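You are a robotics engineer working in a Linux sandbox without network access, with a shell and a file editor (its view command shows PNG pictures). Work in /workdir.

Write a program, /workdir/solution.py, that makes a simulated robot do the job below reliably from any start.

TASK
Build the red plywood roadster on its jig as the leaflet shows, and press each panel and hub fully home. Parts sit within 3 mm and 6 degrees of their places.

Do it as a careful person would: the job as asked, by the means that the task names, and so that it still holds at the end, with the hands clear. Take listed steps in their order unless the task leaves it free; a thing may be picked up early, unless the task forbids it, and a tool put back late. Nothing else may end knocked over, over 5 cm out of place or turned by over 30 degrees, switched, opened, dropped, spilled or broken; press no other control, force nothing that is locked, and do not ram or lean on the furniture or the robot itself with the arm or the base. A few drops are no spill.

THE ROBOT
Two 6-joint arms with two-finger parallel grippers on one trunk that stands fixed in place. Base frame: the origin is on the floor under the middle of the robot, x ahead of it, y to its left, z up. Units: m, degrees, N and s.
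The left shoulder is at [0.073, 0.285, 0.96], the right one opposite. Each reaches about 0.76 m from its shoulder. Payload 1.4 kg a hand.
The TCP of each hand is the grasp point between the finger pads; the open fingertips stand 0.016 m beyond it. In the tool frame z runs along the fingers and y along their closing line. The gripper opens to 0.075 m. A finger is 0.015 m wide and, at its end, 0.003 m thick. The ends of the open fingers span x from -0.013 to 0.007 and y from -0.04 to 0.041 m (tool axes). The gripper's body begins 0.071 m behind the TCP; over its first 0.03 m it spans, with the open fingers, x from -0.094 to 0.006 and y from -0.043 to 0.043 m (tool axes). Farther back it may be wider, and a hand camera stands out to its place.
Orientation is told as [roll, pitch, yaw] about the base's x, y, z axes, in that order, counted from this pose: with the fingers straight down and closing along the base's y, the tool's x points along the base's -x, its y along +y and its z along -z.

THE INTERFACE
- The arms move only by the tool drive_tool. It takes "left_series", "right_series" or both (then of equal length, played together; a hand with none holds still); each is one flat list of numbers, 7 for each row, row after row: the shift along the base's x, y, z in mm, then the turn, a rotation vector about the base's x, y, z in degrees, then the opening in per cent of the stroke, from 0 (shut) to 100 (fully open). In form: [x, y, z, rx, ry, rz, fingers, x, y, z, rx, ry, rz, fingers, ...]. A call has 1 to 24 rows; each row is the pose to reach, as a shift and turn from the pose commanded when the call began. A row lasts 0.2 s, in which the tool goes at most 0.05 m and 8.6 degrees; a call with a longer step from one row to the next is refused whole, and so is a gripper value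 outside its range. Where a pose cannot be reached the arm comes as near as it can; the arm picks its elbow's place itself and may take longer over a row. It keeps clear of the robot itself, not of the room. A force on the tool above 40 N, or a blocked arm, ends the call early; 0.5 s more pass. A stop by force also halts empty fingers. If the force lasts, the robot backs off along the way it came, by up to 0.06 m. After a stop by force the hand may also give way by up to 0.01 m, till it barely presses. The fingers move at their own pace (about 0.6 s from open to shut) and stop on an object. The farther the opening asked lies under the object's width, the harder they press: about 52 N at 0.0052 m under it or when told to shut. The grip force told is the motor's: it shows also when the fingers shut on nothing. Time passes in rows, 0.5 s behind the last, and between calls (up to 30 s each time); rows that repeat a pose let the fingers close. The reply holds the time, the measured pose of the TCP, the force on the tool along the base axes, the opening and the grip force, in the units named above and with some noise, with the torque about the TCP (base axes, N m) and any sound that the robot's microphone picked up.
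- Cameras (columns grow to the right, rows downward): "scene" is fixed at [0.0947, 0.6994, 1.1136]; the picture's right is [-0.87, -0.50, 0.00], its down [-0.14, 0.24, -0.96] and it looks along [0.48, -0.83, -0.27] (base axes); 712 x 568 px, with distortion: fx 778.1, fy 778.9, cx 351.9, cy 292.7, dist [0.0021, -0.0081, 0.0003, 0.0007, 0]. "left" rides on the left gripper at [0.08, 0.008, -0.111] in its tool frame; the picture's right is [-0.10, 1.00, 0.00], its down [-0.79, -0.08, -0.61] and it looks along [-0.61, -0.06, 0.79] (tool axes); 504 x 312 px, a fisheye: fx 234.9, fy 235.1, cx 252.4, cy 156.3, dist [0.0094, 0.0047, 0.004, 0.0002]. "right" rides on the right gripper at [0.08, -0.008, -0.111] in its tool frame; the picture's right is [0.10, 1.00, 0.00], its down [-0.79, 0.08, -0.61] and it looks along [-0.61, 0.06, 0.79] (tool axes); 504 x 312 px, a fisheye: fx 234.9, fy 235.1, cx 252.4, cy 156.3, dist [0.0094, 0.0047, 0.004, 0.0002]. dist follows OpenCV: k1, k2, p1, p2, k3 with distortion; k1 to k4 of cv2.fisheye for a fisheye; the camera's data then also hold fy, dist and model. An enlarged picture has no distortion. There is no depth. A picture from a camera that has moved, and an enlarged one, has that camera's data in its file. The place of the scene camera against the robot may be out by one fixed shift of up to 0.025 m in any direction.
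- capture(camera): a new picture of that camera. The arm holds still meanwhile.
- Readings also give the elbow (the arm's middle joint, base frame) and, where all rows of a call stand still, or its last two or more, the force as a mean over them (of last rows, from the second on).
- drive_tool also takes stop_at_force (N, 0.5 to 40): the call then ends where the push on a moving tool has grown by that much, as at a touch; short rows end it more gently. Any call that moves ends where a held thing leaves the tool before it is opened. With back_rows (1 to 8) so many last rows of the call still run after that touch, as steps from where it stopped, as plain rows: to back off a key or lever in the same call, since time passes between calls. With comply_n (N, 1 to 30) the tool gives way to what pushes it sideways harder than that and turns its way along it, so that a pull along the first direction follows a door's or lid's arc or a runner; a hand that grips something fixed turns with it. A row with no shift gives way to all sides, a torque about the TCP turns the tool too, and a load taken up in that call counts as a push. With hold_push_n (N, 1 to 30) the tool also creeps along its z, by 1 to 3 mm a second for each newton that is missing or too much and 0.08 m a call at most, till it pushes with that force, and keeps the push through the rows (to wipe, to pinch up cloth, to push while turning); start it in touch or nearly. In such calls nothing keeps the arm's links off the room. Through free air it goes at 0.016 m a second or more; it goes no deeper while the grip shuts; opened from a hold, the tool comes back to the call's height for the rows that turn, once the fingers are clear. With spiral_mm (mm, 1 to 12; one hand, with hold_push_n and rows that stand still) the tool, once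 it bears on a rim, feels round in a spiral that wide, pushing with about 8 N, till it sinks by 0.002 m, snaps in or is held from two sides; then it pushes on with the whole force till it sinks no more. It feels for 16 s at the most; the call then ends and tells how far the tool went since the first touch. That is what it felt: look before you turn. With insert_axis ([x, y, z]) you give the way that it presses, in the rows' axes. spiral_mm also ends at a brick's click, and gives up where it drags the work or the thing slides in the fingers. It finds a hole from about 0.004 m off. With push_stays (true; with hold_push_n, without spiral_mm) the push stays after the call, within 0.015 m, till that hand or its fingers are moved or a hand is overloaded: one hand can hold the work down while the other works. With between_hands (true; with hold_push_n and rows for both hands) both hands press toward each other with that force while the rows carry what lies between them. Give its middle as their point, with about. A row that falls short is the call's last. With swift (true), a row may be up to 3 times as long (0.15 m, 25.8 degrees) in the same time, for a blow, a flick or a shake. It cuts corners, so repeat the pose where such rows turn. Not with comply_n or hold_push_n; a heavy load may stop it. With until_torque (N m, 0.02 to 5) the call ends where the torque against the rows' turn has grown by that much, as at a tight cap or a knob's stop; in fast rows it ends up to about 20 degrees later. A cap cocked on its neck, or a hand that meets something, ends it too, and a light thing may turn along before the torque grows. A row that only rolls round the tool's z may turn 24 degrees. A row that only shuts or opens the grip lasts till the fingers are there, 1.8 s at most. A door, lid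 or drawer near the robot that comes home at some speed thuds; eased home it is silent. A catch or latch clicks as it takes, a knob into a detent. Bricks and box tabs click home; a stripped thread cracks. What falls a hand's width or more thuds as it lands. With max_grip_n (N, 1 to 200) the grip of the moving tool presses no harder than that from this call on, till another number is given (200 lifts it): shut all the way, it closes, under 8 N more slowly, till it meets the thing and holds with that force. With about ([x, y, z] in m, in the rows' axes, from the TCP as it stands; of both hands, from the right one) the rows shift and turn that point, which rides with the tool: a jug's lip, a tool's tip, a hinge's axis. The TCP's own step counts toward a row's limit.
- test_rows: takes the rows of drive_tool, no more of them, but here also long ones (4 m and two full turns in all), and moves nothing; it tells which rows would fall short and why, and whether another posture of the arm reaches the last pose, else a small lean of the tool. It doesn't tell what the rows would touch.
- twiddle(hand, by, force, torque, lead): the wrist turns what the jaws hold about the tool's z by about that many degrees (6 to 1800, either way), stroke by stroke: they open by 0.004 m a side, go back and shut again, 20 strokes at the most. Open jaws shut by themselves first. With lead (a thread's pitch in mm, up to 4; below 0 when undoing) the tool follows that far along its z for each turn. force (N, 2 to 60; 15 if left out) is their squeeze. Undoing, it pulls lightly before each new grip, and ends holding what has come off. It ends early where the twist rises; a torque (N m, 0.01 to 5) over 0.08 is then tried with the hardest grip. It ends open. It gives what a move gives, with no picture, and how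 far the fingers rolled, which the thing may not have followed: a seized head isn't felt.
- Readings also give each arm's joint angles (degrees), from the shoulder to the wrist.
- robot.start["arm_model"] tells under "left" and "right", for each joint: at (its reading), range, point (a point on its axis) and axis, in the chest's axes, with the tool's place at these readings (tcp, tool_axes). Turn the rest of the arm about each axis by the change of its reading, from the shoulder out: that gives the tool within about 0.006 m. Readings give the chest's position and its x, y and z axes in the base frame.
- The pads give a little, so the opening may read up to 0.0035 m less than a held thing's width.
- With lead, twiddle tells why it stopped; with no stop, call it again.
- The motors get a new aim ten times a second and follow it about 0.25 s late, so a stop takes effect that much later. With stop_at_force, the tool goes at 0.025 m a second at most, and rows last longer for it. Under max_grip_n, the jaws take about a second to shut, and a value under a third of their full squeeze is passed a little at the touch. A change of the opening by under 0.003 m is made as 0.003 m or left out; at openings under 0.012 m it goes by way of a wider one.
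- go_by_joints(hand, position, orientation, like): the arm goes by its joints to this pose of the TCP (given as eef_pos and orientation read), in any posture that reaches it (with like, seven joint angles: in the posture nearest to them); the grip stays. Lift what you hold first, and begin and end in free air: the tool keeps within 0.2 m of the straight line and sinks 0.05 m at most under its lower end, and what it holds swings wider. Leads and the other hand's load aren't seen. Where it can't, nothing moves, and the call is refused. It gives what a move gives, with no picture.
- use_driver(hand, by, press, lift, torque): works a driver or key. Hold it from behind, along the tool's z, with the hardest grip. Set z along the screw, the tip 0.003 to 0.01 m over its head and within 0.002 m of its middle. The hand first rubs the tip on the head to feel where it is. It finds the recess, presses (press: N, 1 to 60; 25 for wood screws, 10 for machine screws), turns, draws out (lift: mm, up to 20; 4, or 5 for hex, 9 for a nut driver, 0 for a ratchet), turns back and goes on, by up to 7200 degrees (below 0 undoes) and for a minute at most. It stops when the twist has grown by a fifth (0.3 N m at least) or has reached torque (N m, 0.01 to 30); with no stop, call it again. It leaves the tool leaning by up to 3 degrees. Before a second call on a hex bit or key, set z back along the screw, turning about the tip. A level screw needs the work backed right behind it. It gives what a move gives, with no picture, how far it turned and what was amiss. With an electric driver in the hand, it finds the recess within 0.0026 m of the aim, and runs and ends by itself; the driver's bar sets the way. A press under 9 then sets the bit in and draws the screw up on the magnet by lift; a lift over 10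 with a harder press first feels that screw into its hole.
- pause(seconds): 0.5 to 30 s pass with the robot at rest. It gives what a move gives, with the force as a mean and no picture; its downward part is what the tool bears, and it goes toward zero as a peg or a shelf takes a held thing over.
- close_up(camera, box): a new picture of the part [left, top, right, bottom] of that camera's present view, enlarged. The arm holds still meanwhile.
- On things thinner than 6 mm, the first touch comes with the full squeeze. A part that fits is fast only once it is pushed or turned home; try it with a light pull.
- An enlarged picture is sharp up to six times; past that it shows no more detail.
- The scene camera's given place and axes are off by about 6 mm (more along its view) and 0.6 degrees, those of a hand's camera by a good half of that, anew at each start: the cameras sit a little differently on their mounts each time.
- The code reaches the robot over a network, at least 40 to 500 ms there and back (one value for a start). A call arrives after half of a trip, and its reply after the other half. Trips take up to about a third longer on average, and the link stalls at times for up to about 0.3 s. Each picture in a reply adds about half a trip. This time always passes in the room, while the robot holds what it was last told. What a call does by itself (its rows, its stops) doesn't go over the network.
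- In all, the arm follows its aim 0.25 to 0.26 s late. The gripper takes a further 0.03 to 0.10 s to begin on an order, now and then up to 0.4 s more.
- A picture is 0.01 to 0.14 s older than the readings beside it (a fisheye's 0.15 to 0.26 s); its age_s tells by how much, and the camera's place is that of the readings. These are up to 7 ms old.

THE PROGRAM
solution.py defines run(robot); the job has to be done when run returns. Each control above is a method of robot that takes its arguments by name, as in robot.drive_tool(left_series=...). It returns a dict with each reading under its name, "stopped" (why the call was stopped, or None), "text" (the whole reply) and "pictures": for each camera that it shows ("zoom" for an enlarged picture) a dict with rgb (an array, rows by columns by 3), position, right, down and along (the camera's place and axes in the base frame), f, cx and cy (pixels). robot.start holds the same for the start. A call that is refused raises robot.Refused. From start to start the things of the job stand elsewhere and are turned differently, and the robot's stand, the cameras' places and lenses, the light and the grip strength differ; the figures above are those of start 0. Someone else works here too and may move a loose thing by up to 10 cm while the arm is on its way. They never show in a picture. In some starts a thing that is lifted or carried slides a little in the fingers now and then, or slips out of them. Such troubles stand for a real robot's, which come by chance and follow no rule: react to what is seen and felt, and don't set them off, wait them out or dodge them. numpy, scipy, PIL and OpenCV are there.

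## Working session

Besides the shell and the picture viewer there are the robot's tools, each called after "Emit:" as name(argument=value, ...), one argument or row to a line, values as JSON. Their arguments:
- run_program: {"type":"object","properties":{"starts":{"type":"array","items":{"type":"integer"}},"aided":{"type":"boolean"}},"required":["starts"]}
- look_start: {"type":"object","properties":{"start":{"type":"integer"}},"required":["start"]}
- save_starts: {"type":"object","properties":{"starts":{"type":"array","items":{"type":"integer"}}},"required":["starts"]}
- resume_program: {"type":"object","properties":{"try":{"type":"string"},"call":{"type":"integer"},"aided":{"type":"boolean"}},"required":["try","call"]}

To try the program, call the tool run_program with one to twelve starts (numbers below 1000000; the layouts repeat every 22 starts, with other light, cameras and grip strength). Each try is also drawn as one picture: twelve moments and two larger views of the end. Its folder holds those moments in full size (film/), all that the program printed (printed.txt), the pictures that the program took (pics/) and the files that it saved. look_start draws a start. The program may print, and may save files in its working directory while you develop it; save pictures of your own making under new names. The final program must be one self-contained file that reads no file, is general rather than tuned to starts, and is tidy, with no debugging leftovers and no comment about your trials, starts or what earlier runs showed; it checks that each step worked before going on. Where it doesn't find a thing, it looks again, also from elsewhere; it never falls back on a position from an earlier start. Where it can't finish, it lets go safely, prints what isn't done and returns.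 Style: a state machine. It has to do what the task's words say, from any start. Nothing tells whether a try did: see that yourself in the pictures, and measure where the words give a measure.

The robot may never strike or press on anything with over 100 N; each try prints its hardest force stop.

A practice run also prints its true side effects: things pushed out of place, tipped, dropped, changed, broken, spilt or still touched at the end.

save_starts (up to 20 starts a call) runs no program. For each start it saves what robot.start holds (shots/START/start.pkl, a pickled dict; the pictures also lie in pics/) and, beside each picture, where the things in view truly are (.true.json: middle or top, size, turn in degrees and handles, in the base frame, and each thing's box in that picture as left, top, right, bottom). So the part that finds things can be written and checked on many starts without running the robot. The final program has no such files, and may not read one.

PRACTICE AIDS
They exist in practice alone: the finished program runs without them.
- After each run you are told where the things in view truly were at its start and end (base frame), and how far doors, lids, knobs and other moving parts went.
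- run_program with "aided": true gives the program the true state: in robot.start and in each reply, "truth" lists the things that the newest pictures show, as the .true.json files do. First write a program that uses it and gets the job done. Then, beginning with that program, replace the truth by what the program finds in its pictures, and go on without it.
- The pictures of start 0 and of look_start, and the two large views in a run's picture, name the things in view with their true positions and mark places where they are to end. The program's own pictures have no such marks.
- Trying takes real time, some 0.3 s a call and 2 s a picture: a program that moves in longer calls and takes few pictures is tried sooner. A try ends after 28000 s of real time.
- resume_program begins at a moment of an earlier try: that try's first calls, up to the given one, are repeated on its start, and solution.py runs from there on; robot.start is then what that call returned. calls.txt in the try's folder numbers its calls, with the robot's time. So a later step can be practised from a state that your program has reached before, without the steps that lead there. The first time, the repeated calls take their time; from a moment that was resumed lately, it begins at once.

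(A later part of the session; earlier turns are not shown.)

Emit:
run_program(
  starts=[100,102,106,89,95,96,101,103,108,109],
)

```text
start 100: the program ran to its end; ended at 1835 s after 1378 calls; force stops 0; side effects: none; picture: runs/042_start100/film.png
truly, at the start (base frame, m): black road wheel middle [0.437, -0.156, 0.775], turned -88.0 degrees; black road wheel middle [0.44, -0.246, 0.775], turned -88.0 degrees; black road wheel middle [0.479, -0.155, 0.775], turned -88.0 degrees; black road wheel middle [0.482, -0.245, 0.775], turned -88.0 degrees; red body side middle [0.554, 0.191, 0.767], turned 179.0 degrees; red body side middle [0.596, 0.19, 0.767], turned 179.0 degrees; black radiator middle [0.365, 0.356, 0.775], turned -87.0 degrees; red tailboard middle [0.37, 0.256, 0.775], turned -87.0 degrees; pale cross wall middle [0.403, 0.358, 0.775], turned -87.0 degrees; pale cross wall middle [0.408, 0.258, 0.775], turned -87.0 degrees; big windscreen middle [0.45, 0.31, 0.791], turned -87.0 degrees; striped engine cover middle [0.604, -0.158, 0.757], turned -98.0 degrees; red rear deck middle [0.604, -0.327, 0.757], turned -87.0 degrees; pale hub middle [0.393, -0.113, 0.76], turned 92.0 degrees; pale hub middle [0.395, -0.173, 0.76], turned 92.0 degrees; pale hub middle [0.397, -0.233, 0.76], turned 92.0 degrees
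truly, at the end (base frame, m): black road wheel middle [0.579, 0.046, 0.773], turned -1.0 degrees; black road wheel middle [0.577, -0.049, 0.773], turned -1.0 degrees; black road wheel middle [0.437, -0.047, 0.773], turned 179.0 degrees; black road wheel middle [0.438, 0.047, 0.773], turned 179.0 degrees; red body side middle [0.515, 0.032, 0.786], turned -91.0 degrees; red body side middle [0.514, -0.034, 0.786], turned -91.0 degrees; black radiator middle [0.405, 0.001, 0.789], turned -91.0 degrees; red tailboard middle [0.611, -0.002, 0.789], turned -91.0 degrees; pale cross wall middle [0.472, 0.0, 0.789], turned -91.0 degrees; pale cross wall middle [0.554, -0.001, 0.789], turned -91.0 degrees; big windscreen middle [0.499, -0.001, 0.805], turned -91.0 degrees; striped engine cover middle [0.438, 0.0, 0.813], turned -91.0 degrees; red rear deck middle [0.584, -0.002, 0.813], turned -91.0 degrees; pale hub middle [0.437, -0.054, 0.774], turned -1.0 degrees; pale hub middle [0.577, -0.055, 0.774], turned 180.0 degrees; pale hub middle [0.578, 0.053, 0.774], turned -1.0 degrees
The roadster is built.
calls 1378 real 2502 sim 1835.0

start 102: the program ran to its end; ended at 1833 s after 1389 calls; force stops 0; side effects: none; picture: runs/042_start102/film.png
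truly, at the start (base frame, m): black road wheel middle [0.42, -0.099, 0.775], turned -77.0 degrees; black road wheel middle [0.44, -0.186, 0.775], turned -77.0 degrees; black road wheel middle [0.461, -0.089, 0.775], turned -77.0 degrees; black road wheel middle [0.481, -0.177, 0.775], turned -77.0 degrees; red body side middle [0.586, 0.274, 0.767], turned -164.0 degrees; red body side middle [0.627, 0.285, 0.767], turned -164.0 degrees; black radiator middle [0.415, 0.322, 0.775], turned -98.0 degrees; red tailboard middle [0.401, 0.223, 0.775], turned -98.0 degrees; pale cross wall middle [0.452, 0.316, 0.775], turned -98.0 degrees; pale cross wall middle [0.439, 0.217, 0.775], turned -98.0 degrees; big windscreen middle [0.49, 0.261, 0.791], turned -98.0 degrees; striped engine cover middle [0.638, -0.073, 0.757], turned -97.0 degrees; red rear deck middle [0.629, -0.167, 0.757], turned -116.0 degrees; pale hub middle [0.37, -0.064, 0.76], turned 103.0 degrees; pale hub middle [0.383, -0.123, 0.76], turned 103.0 degrees; pale hub middle [0.396, -0.181, 0.76], turned 103.0 degrees
truly, at the end (base frame, m): black road wheel middle [0.579, 0.096, 0.773], turned -1.0 degrees; black road wheel middle [0.578, 0.002, 0.773], turned 179.0 degrees; black road wheel middle [0.439, 0.099, 0.773], turned -1.0 degrees; black road wheel middle [0.437, 0.004, 0.773], turned 179.0 degrees; red body side middle [0.515, 0.083, 0.786], turned -91.0 degrees; red body side middle [0.514, 0.017, 0.786], turned -91.0 degrees; black radiator middle [0.405, 0.052, 0.789], turned -91.0 degrees; red tailboard middle [0.611, 0.049, 0.789], turned -91.0 degrees; pale cross wall middle [0.554, 0.049, 0.789], turned -91.0 degrees; pale cross wall middle [0.472, 0.051, 0.789], turned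 -91.0 degrees; big windscreen middle [0.499, 0.05, 0.805], turned -91.0 degrees; striped engine cover middle [0.438, 0.051, 0.813], turned -91.0 degrees; red rear deck middle [0.584, 0.049, 0.813], turned -91.0 degrees; pale hub middle [0.577, -0.005, 0.774], turned 179.0 degrees; pale hub middle [0.437, -0.003, 0.774], turned 177.0 degrees
The roadster is built.
calls 1389 real 2515 sim 1833.2

start 106: the program ran to its end; ended at 1980 s after 1509 calls; force stops 0; side effects: none; picture: runs/042_start106/film.png
truly, at the start (base frame, m): black road wheel middle [0.485, -0.211, 0.775], turned -82.0 degrees; black road wheel middle [0.497, -0.3, 0.775], turned -82.0 degrees; black road wheel middle [0.526, -0.205, 0.775], turned -82.0 degrees; black road wheel middle [0.539, -0.294, 0.775], turned -82.0 degrees; red body side middle [0.621, 0.192, 0.767], turned 178.0 degrees; red body side middle [0.663, 0.19, 0.767], turned 178.0 degrees; black radiator middle [0.469, 0.359, 0.775], turned -92.0 degrees; red tailboard middle [0.466, 0.259, 0.775], turned -92.0 degrees; pale cross wall middle [0.507, 0.358, 0.775], turned -92.0 degrees; pale cross wall middle [0.504, 0.258, 0.775], turned -92.0 degrees; big windscreen middle [0.55, 0.306, 0.791], turned -92.0 degrees; striped engine cover middle [0.636, -0.135, 0.757], turned -68.0 degrees; red rear deck middle [0.757, -0.286, 0.757], turned -98.0 degrees; pale hub middle [0.437, -0.172, 0.76], turned 98.0 degrees; pale hub middle [0.445, -0.231, 0.76], turned 98.0 degrees; pale hub middle [0.453, -0.291, 0.76], turned 98.0 degrees
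truly, at the end (base frame, m): black road wheel middle [0.629, 0.047, 0.773], turned 0.0 degrees; black road wheel middle [0.627, -0.048, 0.773], turned 0.0 degrees; black road wheel middle [0.487, -0.047, 0.773], turned 180.0 degrees; black road wheel middle [0.489, 0.047, 0.773], turned 180.0 degrees; red body side middle [0.564, -0.033, 0.786], turned -90.0 degrees; red body side middle [0.565, 0.033, 0.786], turned -90.0 degrees; black radiator middle [0.455, 0.0, 0.789], turned -90.0 degrees; red tailboard middle [0.661, -0.001, 0.789], turned -90.0 degrees; pale cross wall middle [0.604, -0.001, 0.789], turned -90.0 degrees; pale cross wall middle [0.522, 0.0, 0.789], turned -90.0 degrees; big windscreen middle [0.549, 0.0, 0.805], turned -90.0 degrees; striped engine cover middle [0.488, 0.0, 0.813], turned -90.0 degrees; red rear deck middle [0.634, -0.001, 0.813], turned -90.0 degrees; pale hub middle [0.628, 0.053, 0.774], turned -117.0 degrees; pale hub middle [0.628, -0.055, 0.774], turned 180.0 degrees; pale hub middle [0.488, 0.054, 0.774], turned -178.0 degrees
Setback in offer: the right arm stopped: stopped in row 7 (right hand): the held thing left the tool; the comm
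The roadster is built.
calls 1509 real 2588 sim 1980.2

start 89: the program ran to its end; ended at 1987 s after 1424 calls; force stops 0; side effects: none; picture: runs/042_start89/film.png
truly, at the start (base frame, m): black road wheel middle [0.427, -0.11, 0.775], turned -83.0 degrees; black road wheel middle [0.438, -0.199, 0.775], turned -83.0 degrees; black road wheel middle [0.469, -0.105, 0.775], turned -83.0 degrees; black road wheel middle [0.48, -0.194, 0.775], turned -83.0 degrees; red body side middle [0.618, 0.289, 0.767], turned -168.0 degrees; red body side middle [0.659, 0.298, 0.767], turned -168.0 degrees; black radiator middle [0.394, 0.355, 0.775], turned -83.0 degrees; red tailboard middle [0.405, 0.256, 0.775], turned -83.0 degrees; pale cross wall middle [0.432, 0.359, 0.775], turned -83.0 degrees; pale cross wall middle [0.443, 0.26, 0.775], turned -83.0 degrees; big windscreen middle [0.482, 0.315, 0.791], turned -83.0 degrees; striped engine cover middle [0.667, -0.096, 0.757], turned -106.0 degrees; red rear deck middle [0.704, -0.195, 0.757], turned -108.0 degrees; pale hub middle [0.38, -0.071, 0.76], turned 97.0 degrees; pale hub middle [0.387, -0.13, 0.76], turned 97.0 degrees; pale hub middle [0.395, -0.19, 0.76], turned 97.0 degrees
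truly, at the end (base frame, m): black road wheel middle [0.579, 0.146, 0.773], turned 0.0 degrees; black road wheel middle [0.438, 0.147, 0.773], turned 0.0 degrees; black road wheel middle [0.577, 0.051, 0.773], turned 0.0 degrees; black road wheel middle [0.437, 0.052, 0.773], turned 0.0 degrees; red body side middle [0.515, 0.132, 0.786], turned -91.0 degrees; red body side middle [0.514, 0.066, 0.786], turned -91.0 degrees; black radiator middle [0.405, 0.1, 0.789], turned -91.0 degrees; red tailboard middle [0.611, 0.098, 0.789], turned -91.0 degrees; pale cross wall middle [0.472, 0.1, 0.789], turned -90.0 degrees; pale cross wall middle [0.554, 0.099, 0.789], turned -90.0 degrees; big windscreen middle [0.499, 0.099, 0.805], turned -91.0 degrees; striped engine cover middle [0.438, 0.1, 0.813], turned -91.0 degrees; red rear deck middle [0.584, 0.099, 0.813], turned -90.0 degrees; pale hub middle [0.438, 0.154, 0.774], turned 1.0 degrees; pale hub middle [0.578, 0.153, 0.774], turned 179.0 degrees; pale hub middle [0.437, 0.046, 0.774], turned 179.0 degrees
Setback in let_go: the rear right hub is not in its place
The roadster is built.
calls 1424 real 2622 sim 1987.1

start 95: the program ran to its end; ended at 2285 s after 1471 calls; force stops 0; side effects: none; picture: runs/042_start95/film.png
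truly, at the start (base frame, m): black road wheel middle [0.459, -0.204, 0.775], turned -90.0 degrees; black road wheel middle [0.458, -0.294, 0.775], turned -90.0 degrees; black road wheel middle [0.501, -0.204, 0.775], turned -90.0 degrees; black road wheel middle [0.5, -0.294, 0.775], turned -90.0 degrees; red body side middle [0.667, 0.244, 0.767], turned -177.0 degrees; red body side middle [0.709, 0.246, 0.767], turned -177.0 degrees; black radiator middle [0.434, 0.265, 0.775], turned -84.0 degrees; red tailboard middle [0.445, 0.166, 0.775], turned -84.0 degrees; pale cross wall middle [0.472, 0.27, 0.775], turned -84.0 degrees; pale cross wall middle [0.482, 0.17, 0.775], turned -84.0 degrees; big windscreen middle [0.522, 0.225, 0.791], turned -84.0 degrees; striped engine cover middle [0.601, -0.169, 0.757], turned -66.0 degrees; red rear deck middle [0.647, -0.345, 0.757], turned -68.0 degrees; pale hub middle [0.417, -0.159, 0.76], turned 90.0 degrees; pale hub middle [0.417, -0.219, 0.76], turned 90.0 degrees; pale hub middle [0.416, -0.279, 0.76], turned 90.0 degrees
truly, at the end (base frame, m): black road wheel middle [0.628, -0.048, 0.773], turned 180.0 degrees; black road wheel middle [0.628, 0.046, 0.774], turned 180.0 degrees; black road wheel middle [0.487, -0.048, 0.773], turned 180.0 degrees; black road wheel middle [0.488, 0.047, 0.773], turned 180.0 degrees; red body side middle [0.564, -0.034, 0.786], turned -91.0 degrees; red body side middle [0.565, 0.032, 0.786], turned -90.0 degrees; black radiator middle [0.455, 0.0, 0.789], turned -90.0 degrees; red tailboard middle [0.661, -0.002, 0.789], turned -91.0 degrees; pale cross wall middle [0.522, 0.0, 0.789], turned -91.0 degrees; pale cross wall middle [0.604, -0.001, 0.789], turned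 -91.0 degrees; big windscreen middle [0.549, -0.001, 0.805], turned -90.0 degrees; striped engine cover middle [0.488, 0.0, 0.813], turned -90.0 degrees; red rear deck middle [0.634, -0.001, 0.813], turned -91.0 degrees; pale hub middle [0.628, 0.053, 0.774], turned -180.0 degrees; pale hub middle [0.627, -0.055, 0.774], turned 180.0 degrees; pale hub middle [0.487, -0.054, 0.774], turned -1.0 degrees
The roadster is built.
calls 1471 real 2810 sim 2284.8

start 96: the program ran to its end; ended at 2091 s after 1361 calls; force stops 0; side effects: none; picture: runs/042_start96/film.png
truly, at the start (base frame, m): black road wheel middle [0.426, -0.24, 0.775], turned -97.0 degrees; black road wheel middle [0.415, -0.33, 0.775], turned -97.0 degrees; black road wheel middle [0.468, -0.246, 0.775], turned -97.0 degrees; black road wheel middle [0.456, -0.335, 0.775], turned -97.0 degrees; red body side middle [0.553, 0.095, 0.767], turned -177.0 degrees; red body side middle [0.595, 0.097, 0.767], turned -177.0 degrees; black radiator middle [0.382, 0.244, 0.775], turned -79.0 degrees; red tailboard middle [0.402, 0.146, 0.775], turned -79.0 degrees; pale cross wall middle [0.42, 0.252, 0.775], turned -79.0 degrees; pale cross wall middle [0.439, 0.154, 0.775], turned -79.0 degrees; big windscreen middle [0.473, 0.212, 0.791], turned -79.0 degrees; striped engine cover middle [0.624, -0.276, 0.757], turned -69.0 degrees; red rear deck middle [0.69, -0.395, 0.757], turned -95.0 degrees; pale hub middle [0.39, -0.191, 0.76], turned 83.0 degrees; pale hub middle [0.382, -0.25, 0.76], turned 83.0 degrees; pale hub middle [0.375, -0.31, 0.76], turned 83.0 degrees
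truly, at the end (base frame, m): black road wheel middle [0.578, -0.147, 0.773], turned 180.0 degrees; black road wheel middle [0.579, -0.053, 0.773], turned -1.0 degrees; black road wheel middle [0.438, -0.146, 0.773], turned 180.0 degrees; black road wheel middle [0.438, -0.052, 0.773], turned 180.0 degrees; red body side middle [0.515, -0.067, 0.786], turned -90.0 degrees; red body side middle [0.515, -0.133, 0.786], turned -90.0 degrees; black radiator middle [0.405, -0.099, 0.789], turned -91.0 degrees; red tailboard middle [0.611, -0.1, 0.789], turned -90.0 degrees; pale cross wall middle [0.472, -0.099, 0.789], turned -90.0 degrees; pale cross wall middle [0.554, -0.1, 0.789], turned -90.0 degrees; big windscreen middle [0.5, -0.1, 0.805], turned -90.0 degrees; striped engine cover middle [0.439, -0.099, 0.813], turned -90.0 degrees; red rear deck middle [0.584, -0.1, 0.813], turned -91.0 degrees; pale hub middle [0.578, -0.154, 0.774], turned 180.0 degrees; pale hub middle [0.579, -0.046, 0.774], turned 0.0 degrees; pale hub middle [0.438, -0.153, 0.774], turned 0.0 degrees
The roadster is built.
calls 1361 real 2590 sim 2090.4

start 101: the program ran to its end; ended at 2812 s after 1805 calls; force stops 0; side effects: none; picture: runs/042_start101/film.png
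truly, at the start (base frame, m): black road wheel middle [0.431, -0.069, 0.775], turned -83.0 degrees; black road wheel middle [0.442, -0.159, 0.775], turned -83.0 degrees; black road wheel middle [0.473, -0.064, 0.775], turned -83.0 degrees; black road wheel middle [0.484, -0.153, 0.775], turned -83.0 degrees; red body side middle [0.639, 0.381, 0.767], turned 176.0 degrees; red body side middle [0.681, 0.377, 0.767], turned 176.0 degrees; black radiator middle [0.409, 0.381, 0.775], turned -91.0 degrees; red tailboard middle [0.408, 0.281, 0.775], turned -91.0 degrees; pale cross wall middle [0.447, 0.381, 0.775], turned -91.0 degrees; pale cross wall middle [0.446, 0.281, 0.775], turned -91.0 degrees; big windscreen middle [0.491, 0.33, 0.791], turned -91.0 degrees; striped engine cover middle [0.654, -0.019, 0.757], turned -124.0 degrees; red rear deck middle [0.61, -0.114, 0.757], turned -87.0 degrees; pale hub middle [0.384, -0.03, 0.76], turned 97.0 degrees; pale hub middle [0.391, -0.089, 0.76], turned 97.0 degrees; pale hub middle [0.399, -0.149, 0.76], turned 97.0 degrees
truly, at the end (base frame, m): black road wheel middle [0.577, 0.149, 0.773], turned 2.0 degrees; black road wheel middle [0.437, 0.144, 0.773], turned 2.0 degrees; black road wheel middle [0.579, 0.055, 0.773], turned 2.0 degrees; black road wheel middle [0.44, 0.05, 0.773], turned -178.0 degrees; red body side middle [0.516, 0.067, 0.786], turned -88.0 degrees; red body side middle [0.514, 0.133, 0.786], turned -88.0 degrees; black radiator middle [0.405, 0.096, 0.789], turned -88.0 degrees; red tailboard middle [0.611, 0.104, 0.789], turned -88.0 degrees; pale cross wall middle [0.554, 0.102, 0.789], turned -88.0 degrees; pale cross wall middle [0.472, 0.099, 0.789], turned -88.0 degrees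; big windscreen middle [0.5, 0.1, 0.805], turned -88.0 degrees; striped engine cover middle [0.439, 0.098, 0.813], turned -88.0 degrees; red rear deck middle [0.584, 0.103, 0.813], turned -88.0 degrees; pale hub middle [0.398, -0.395, 0.743], turned 71.0 degrees; pale hub middle [0.394, -0.09, 0.76], turned -83.0 degrees; pale hub middle [0.576, 0.156, 0.774], turned -179.0 degrees
Setback in insert: the rear right hub does not go in
Setback in insert: the rear right hub does not go in
Setback in insert: the rear right hub does not go in
Setback in insert: the rear right hub does not go in
Setback in insert: the rear right hub does not go in
Setback in insert: the rear right hub does not go in
Setback in insert: the rear right hub does not go in
Setback in insert: the rear right hub does not go in
Not done: rear right hub, front left hub, front right hub
calls 1805 real 3637 sim 2811.5

start 103: the program ran to its end; ended at 2345 s after 1468 calls; force stops 0; side effects: none; picture: runs/042_start103/film.png
truly, at the start (base frame, m): black road wheel middle [0.413, -0.114, 0.775], turned -86.0 degrees; black road wheel middle [0.419, -0.204, 0.775], turned -86.0 degrees; black road wheel middle [0.455, -0.111, 0.775], turned -86.0 degrees; black road wheel middle [0.461, -0.201, 0.775], turned -86.0 degrees; red body side middle [0.593, 0.406, 0.767], turned -174.0 degrees; red body side middle [0.635, 0.41, 0.767], turned -174.0 degrees; black radiator middle [0.403, 0.316, 0.775], turned -89.0 degrees; red tailboard middle [0.405, 0.216, 0.775], turned -89.0 degrees; pale cross wall middle [0.441, 0.317, 0.775], turned -89.0 degrees; pale cross wall middle [0.443, 0.217, 0.775], turned -89.0 degrees; big windscreen middle [0.487, 0.268,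 0.791], turned -89.0 degrees; striped engine cover middle [0.56, -0.03, 0.757], turned -118.0 degrees; red rear deck middle [0.556, -0.149, 0.757], turned -58.0 degrees; pale hub middle [0.368, -0.073, 0.76], turned 94.0 degrees; pale hub middle [0.372, -0.133, 0.76], turned 94.0 degrees; pale hub middle [0.377, -0.192, 0.76], turned 94.0 degrees
truly, at the end (base frame, m): black road wheel middle [0.58, 0.146, 0.773], turned -1.0 degrees; black road wheel middle [0.439, 0.148, 0.773], turned -1.0 degrees; black road wheel middle [0.578, 0.052, 0.773], turned -1.0 degrees; black road wheel middle [0.438, 0.053, 0.773], turned -180.0 degrees; red body side middle [0.516, 0.132, 0.786], turned -91.0 degrees; red body side middle [0.515, 0.066, 0.786], turned -91.0 degrees; black radiator middle [0.406, 0.101, 0.789], turned -91.0 degrees; red tailboard middle [0.612, 0.098, 0.789], turned -91.0 degrees; pale cross wall middle [0.473, 0.1, 0.789], turned -91.0 degrees; pale cross wall middle [0.555, 0.099, 0.789], turned -91.0 degrees; big windscreen middle [0.5, 0.1, 0.805], turned -91.0 degrees; striped engine cover middle [0.439, 0.1, 0.813], turned -91.0 degrees; red rear deck middle [0.585, 0.099, 0.813], turned -91.0 degrees; pale hub middle [0.578, 0.045, 0.774], turned 179.0 degrees; pale hub middle [0.579, 0.153, 0.774], turned 179.0 degrees; pale hub middle [0.439, 0.154, 0.774], turned 179.0 degrees
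The roadster is built.
calls 1468 real 2910 sim 2344.7

start 108: the program ran to its end; ended at 1735 s after 1353 calls; force stops 0; side effects: none; picture: runs/042_start108/film.png
truly, at the start (base frame, m): black road wheel middle [0.445, -0.241, 0.775], turned -87.0 degrees; black road wheel middle [0.45, -0.331, 0.775], turned -87.0 degrees; black road wheel middle [0.487, -0.239, 0.775], turned -87.0 degrees; black road wheel middle [0.491, -0.329, 0.775], turned -87.0 degrees; red body side middle [0.593, 0.25, 0.767], turned 162.0 degrees; red body side middle [0.633, 0.238, 0.767], turned 162.0 degrees; black radiator middle [0.419, 0.264, 0.775], turned -88.0 degrees; red tailboard middle [0.422, 0.164, 0.775], turned -88.0 degrees; pale cross wall middle [0.457, 0.265, 0.775], turned -88.0 degrees; pale cross wall middle [0.46, 0.165, 0.775], turned -88.0 degrees; big windscreen middle [0.503, 0.217, 0.791], turned -88.0 degrees; striped engine cover middle [0.628, -0.121, 0.757], turned -77.0 degrees; red rear deck middle [0.62, -0.285, 0.757], turned -125.0 degrees; pale hub middle [0.402, -0.198, 0.76], turned 93.0 degrees; pale hub middle [0.404, -0.258, 0.76], turned 93.0 degrees; pale hub middle [0.407, -0.318, 0.76], turned 93.0 degrees
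truly, at the end (base frame, m): black road wheel middle [0.578, 0.047, 0.773], turned 0.0 degrees; black road wheel middle [0.578, -0.048, 0.773], turned 180.0 degrees; black road wheel middle [0.438, 0.047, 0.773], turned 180.0 degrees; black road wheel middle [0.437, -0.047, 0.773], turned 0.0 degrees; red body side middle [0.515, 0.033, 0.786], turned -90.0 degrees; red body side middle [0.515, -0.033, 0.786], turned -90.0 degrees; black radiator middle [0.405, 0.0, 0.789], turned -90.0 degrees; red tailboard middle [0.611, -0.001, 0.789], turned -90.0 degrees; pale cross wall middle [0.472, 0.0, 0.789], turned -90.0 degrees; pale cross wall middle [0.554, 0.0, 0.789], turned -90.0 degrees; big windscreen middle [0.499, 0.0, 0.805], turned -90.0 degrees; striped engine cover middle [0.438, 0.0, 0.813], turned -90.0 degrees; red rear deck middle [0.584, 0.0, 0.813], turned -90.0 degrees; pale hub middle [0.578, 0.054, 0.774], turned -179.0 degrees; pale hub middle [0.578, -0.054, 0.774], turned 180.0 degrees; pale hub middle [0.438, -0.054, 0.774], turned -1.0 degrees
The roadster is built.
calls 1353 real 2341 sim 1735.1

start 109: the program ran to its end; ended at 2582 s after 2037 calls; force stops 0; side effects: none; picture: runs/042_start109/film.png
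truly, at the start (base frame, m): black road wheel middle [0.418, -0.245, 0.775], turned -93.0 degrees; black road wheel middle [0.414, -0.335, 0.775], turned -93.0 degrees; black road wheel middle [0.46, -0.247, 0.775], turned -93.0 degrees; black road wheel middle [0.456, -0.337, 0.775], turned -93.0 degrees; red body side middle [0.623, 0.27, 0.767], turned -174.0 degrees; red body side middle [0.665, 0.275, 0.767], turned -174.0 degrees; black radiator middle [0.4, 0.305, 0.775], turned -103.0 degrees; red tailboard middle [0.378, 0.208, 0.775], turned -103.0 degrees; pale cross wall middle [0.437, 0.297, 0.775], turned -103.0 degrees; pale cross wall middle [0.415, 0.2, 0.775], turned -103.0 degrees; big windscreen middle [0.47, 0.239, 0.791], turned -103.0 degrees; striped engine cover middle [0.547, -0.215, 0.757], turned -75.0 degrees; red rear deck middle [0.556, -0.346, 0.757], turned -110.0 degrees; pale hub middle [0.378, -0.198, 0.76], turned 87.0 degrees; pale hub middle [0.375, -0.258, 0.76], turned 87.0 degrees; pale hub middle [0.373, -0.318, 0.76], turned 87.0 degrees
truly, at the end (base frame, m): black road wheel middle [0.577, 0.049, 0.773], turned 2.0 degrees; black road wheel middle [0.579, -0.045, 0.773], turned -178.0 degrees; black road wheel middle [0.436, 0.044, 0.773], turned -178.0 degrees; black road wheel middle [0.44, -0.05, 0.773], turned -178.0 degrees; red body side middle [0.514, 0.033, 0.786], turned -88.0 degrees; red body side middle [0.516, -0.033, 0.786], turned -88.0 degrees; black radiator middle [0.405, -0.004, 0.789], turned -88.0 degrees; red tailboard middle [0.611, 0.004, 0.789], turned -88.0 degrees; pale cross wall middle [0.554, 0.002, 0.789], turned -88.0 degrees; pale cross wall middle [0.472, -0.001, 0.789], turned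 -88.0 degrees; big windscreen middle [0.5, 0.0, 0.805], turned -88.0 degrees; striped engine cover middle [0.439, -0.003, 0.813], turned -88.0 degrees; red rear deck middle [0.584, 0.003, 0.813], turned -88.0 degrees; pale hub middle [0.402, 0.479, 0.743], turned -77.0 degrees; pale hub middle [0.576, 0.056, 0.774], turned 3.0 degrees; pale hub middle [0.58, -0.052, 0.774], turned -177.0 degrees
Setback in insert: the front left hub does not go in
Setback in insert: the front left hub does not go in
Setback in insert: the front left hub does not go in
Setback in insert: the front left hub does not go in
Setback in insert: the front left hub does not go in
Setback in insert: the front left hub does not go in
Setback in insert: the front left hub does not go in
Setback in insert: the front left hub does not go in
Not done: front left hub, front right hub
calls 2037 real 3520 sim 2582.0
```

```bash
cd /workdir; wc -l src/*; dev/sum.sh runs/042_start101 runs/042_start109
```

```text
    97 src/10_geometry.py
   248 src/20_solids.py
   141 src/30_models.py
   208 src/40_vision.py
    73 src/45_search.py
   134 src/47_stray.py
    99 src/50_world.py
    81 src/55_kinematics.py
   310 src/60_arm.py
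   363 src/70_planner.py
   237 src/80_cell.py
   565 src/90_job.py
  2556 total
## runs/042_start101
   42 left side 22.70 lrr =>[ 0.1 0. 1.4 -0.1 0.3 0. ] [again l]. 20* =>[-0. 0. -0. 0.1 -0. 0. ]
  166 right side 22.80 lrr =>[-0.1 -0.1 1.4 0.1 0.7 -0.1] [again l]. 20* =>[ 0. 0. -0. -0. 0. 0.]
  291 rear wall 3.20 ll~ 14* =>[-0. -0. -0. -0. 0. -0.]
  351 front wall 2.70 ll 14* =>[-0. 0. -0. -0. 0. 0.]
  414 tailboard 5.00 ll 14* =>[ 0. -0. -0. -0. -0. -0.]
  473 radiator 2.60 ll. 20* =>[-0. 0. -0. -0. 0. -0.]
  537 rear deck 40.70 rlrr~ 14* =>[-0. -0. 0.1 -0. 0. 0. ]
  675 engine cover 13.40 ll.. 26* =>[-0. 0.1 0.1 0. -0. 0.1]
  728 windscreen 2.90 ll. 20* =>[-0. -0. -0. 0. 0. -0.]
  788 rear left wheel 4.40 ll^ =>[ 0.3 0.1 -0.7 -0.3 5.2 -0.7]
  849 rear right wheel 6.80 ll =>[-0.2 -0.2 -0.9 0.1 -2.3 -0.1]
  901 front left wheel 4.50 ll^ =>[ 0.2 0.2 -0.9 -0. -0.4 -0.2]
  957 front right wheel 4.40 rr =>[ 0.2 0. -0.6 1.1 0.6 1.3]
 1008 rear left hub 13.20 ll spun-0-0
 1028 rear left hub 11.60 ll^ 14* =>[ 0. 0. -0.1 0.1 -0. 0. ]
 1093 rear right hub 21.00 ll spun0+1
 1117 rear right hub 19.80 ll~^~~^~^
      !! 1211 TROUBLE Setback in insert: the rear right hub does not go in
~^~^~^~
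      !! 1296 TROUBLE Setback in insert: the rear right hub does not go in
~^~^~^~
      !! 1383 TROUBLE Setback in insert: the rear right hub does not go in
~^~~~~^
      !! 1491 TROUBLE Setback in insert: the rear right hub does not go in
~^~^~^
      !! 1570 TROUBLE Setback in insert: the rear right hub does not go in
~~~~~~~~
      !! 1645 TROUBLE Setback in insert: the rear right hub does not go in
~^~~^~~~
      !! 1715 TROUBLE Setback in insert: the rear right hub does not go in
~~~~~~^
      !! 1793 TROUBLE Setback in insert: the rear right hub does not go in
## runs/042_start109
   34 left side 22.50 lrr =>[-0.2 0.7 1.3 0.7 0.8 0.3] [again l] 14* =>[-0. 0. -0. 0.1 0. -0. ]
  158 right side 25.30 lrr =>[-0. -0.1 1.4 -0.2 0.6 0. ] [again r] 14* =>[-0. -0. 0. -0. -0. 0.]
  286 rear wall 4.90 ll 14* =>[ 0. 0. -0. 0. 0. 0.]
  347 front wall 3.30 ll. 20* =>[ 0. -0. -0. 0. 0. 0.1]
  417 tailboard 28.90 ll~~ 14* =>[-0. 0. -0. 0. 0. -0.]
  497 radiator 3.10 ll 14* =>[ 0. -0. -0. 0. 0. -0.]
  559 rear deck 10.80 rr... 32* =>[ 0. -0. 0.1 0. -0. 0. ]
  619 engine cover 4.30 rr~.. 26* =>[-0. -0.1 0.1 0. -0. -0.1]
  677 windscreen 3.70 ll~ 14* =>[-0. 0. -0.1 -0.1 0. 0. ]
  743 rear left wheel 7.40 ll^ =>[ 0.2 0.7 -0.7 -0.1 -1. 0.2]
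  813 rear right wheel 4.50 rr^ =>[-0. -0.4 -0.9 0.9 2.4 0.9]
  885 front left wheel 4.40 rr =>[-0.1 -0.1 -1. -0.1 -2.2 0.1]
  950 front right wheel 3.60 rr^ =>[-0.2 -0.7 -0.8 0. -1.7 0.1]
 1009 rear left hub 24.50 rll^. 20* =>[-0. 0.1 -0. 0. -0. 0. ]
 1104 rear right hub 12.30 rr spun0+1
 1125 rear right hub 10.70 rr^.. 26* =>[ 0. -0. -0.1 -0.1 -0. -0. ]
 1197 front left hub 16.20 rr spun-0+0
 1217 front left hub 14.30 rr spun-0+1
 1237 front left hub 12.70 rr~^~^~^
      !! 1368 TROUBLE Setback in insert: the front left hub does not go in
~^~~^~^~
      !! 1447 TROUBLE Setback in insert: the front left hub does not go in
~^~~^~^
      !! 1539 TROUBLE Setback in insert: the front left hub does not go in
~^~~^^~
      !! 1634 TROUBLE Setback in insert: the front left hub does not go in
~^^
      !! 1800 TROUBLE Setback in insert: the front left hub does not go in
~^~~^~~
      !! 1879 TROUBLE Setback in insert: the front left hub does not go in
~^~~~~~~
      !! 1953 TROUBLE Setback in insert: the front left hub does not go in
~~~~^~^
      !! 2025 TROUBLE Setback in insert: the front left hub does not go in
```

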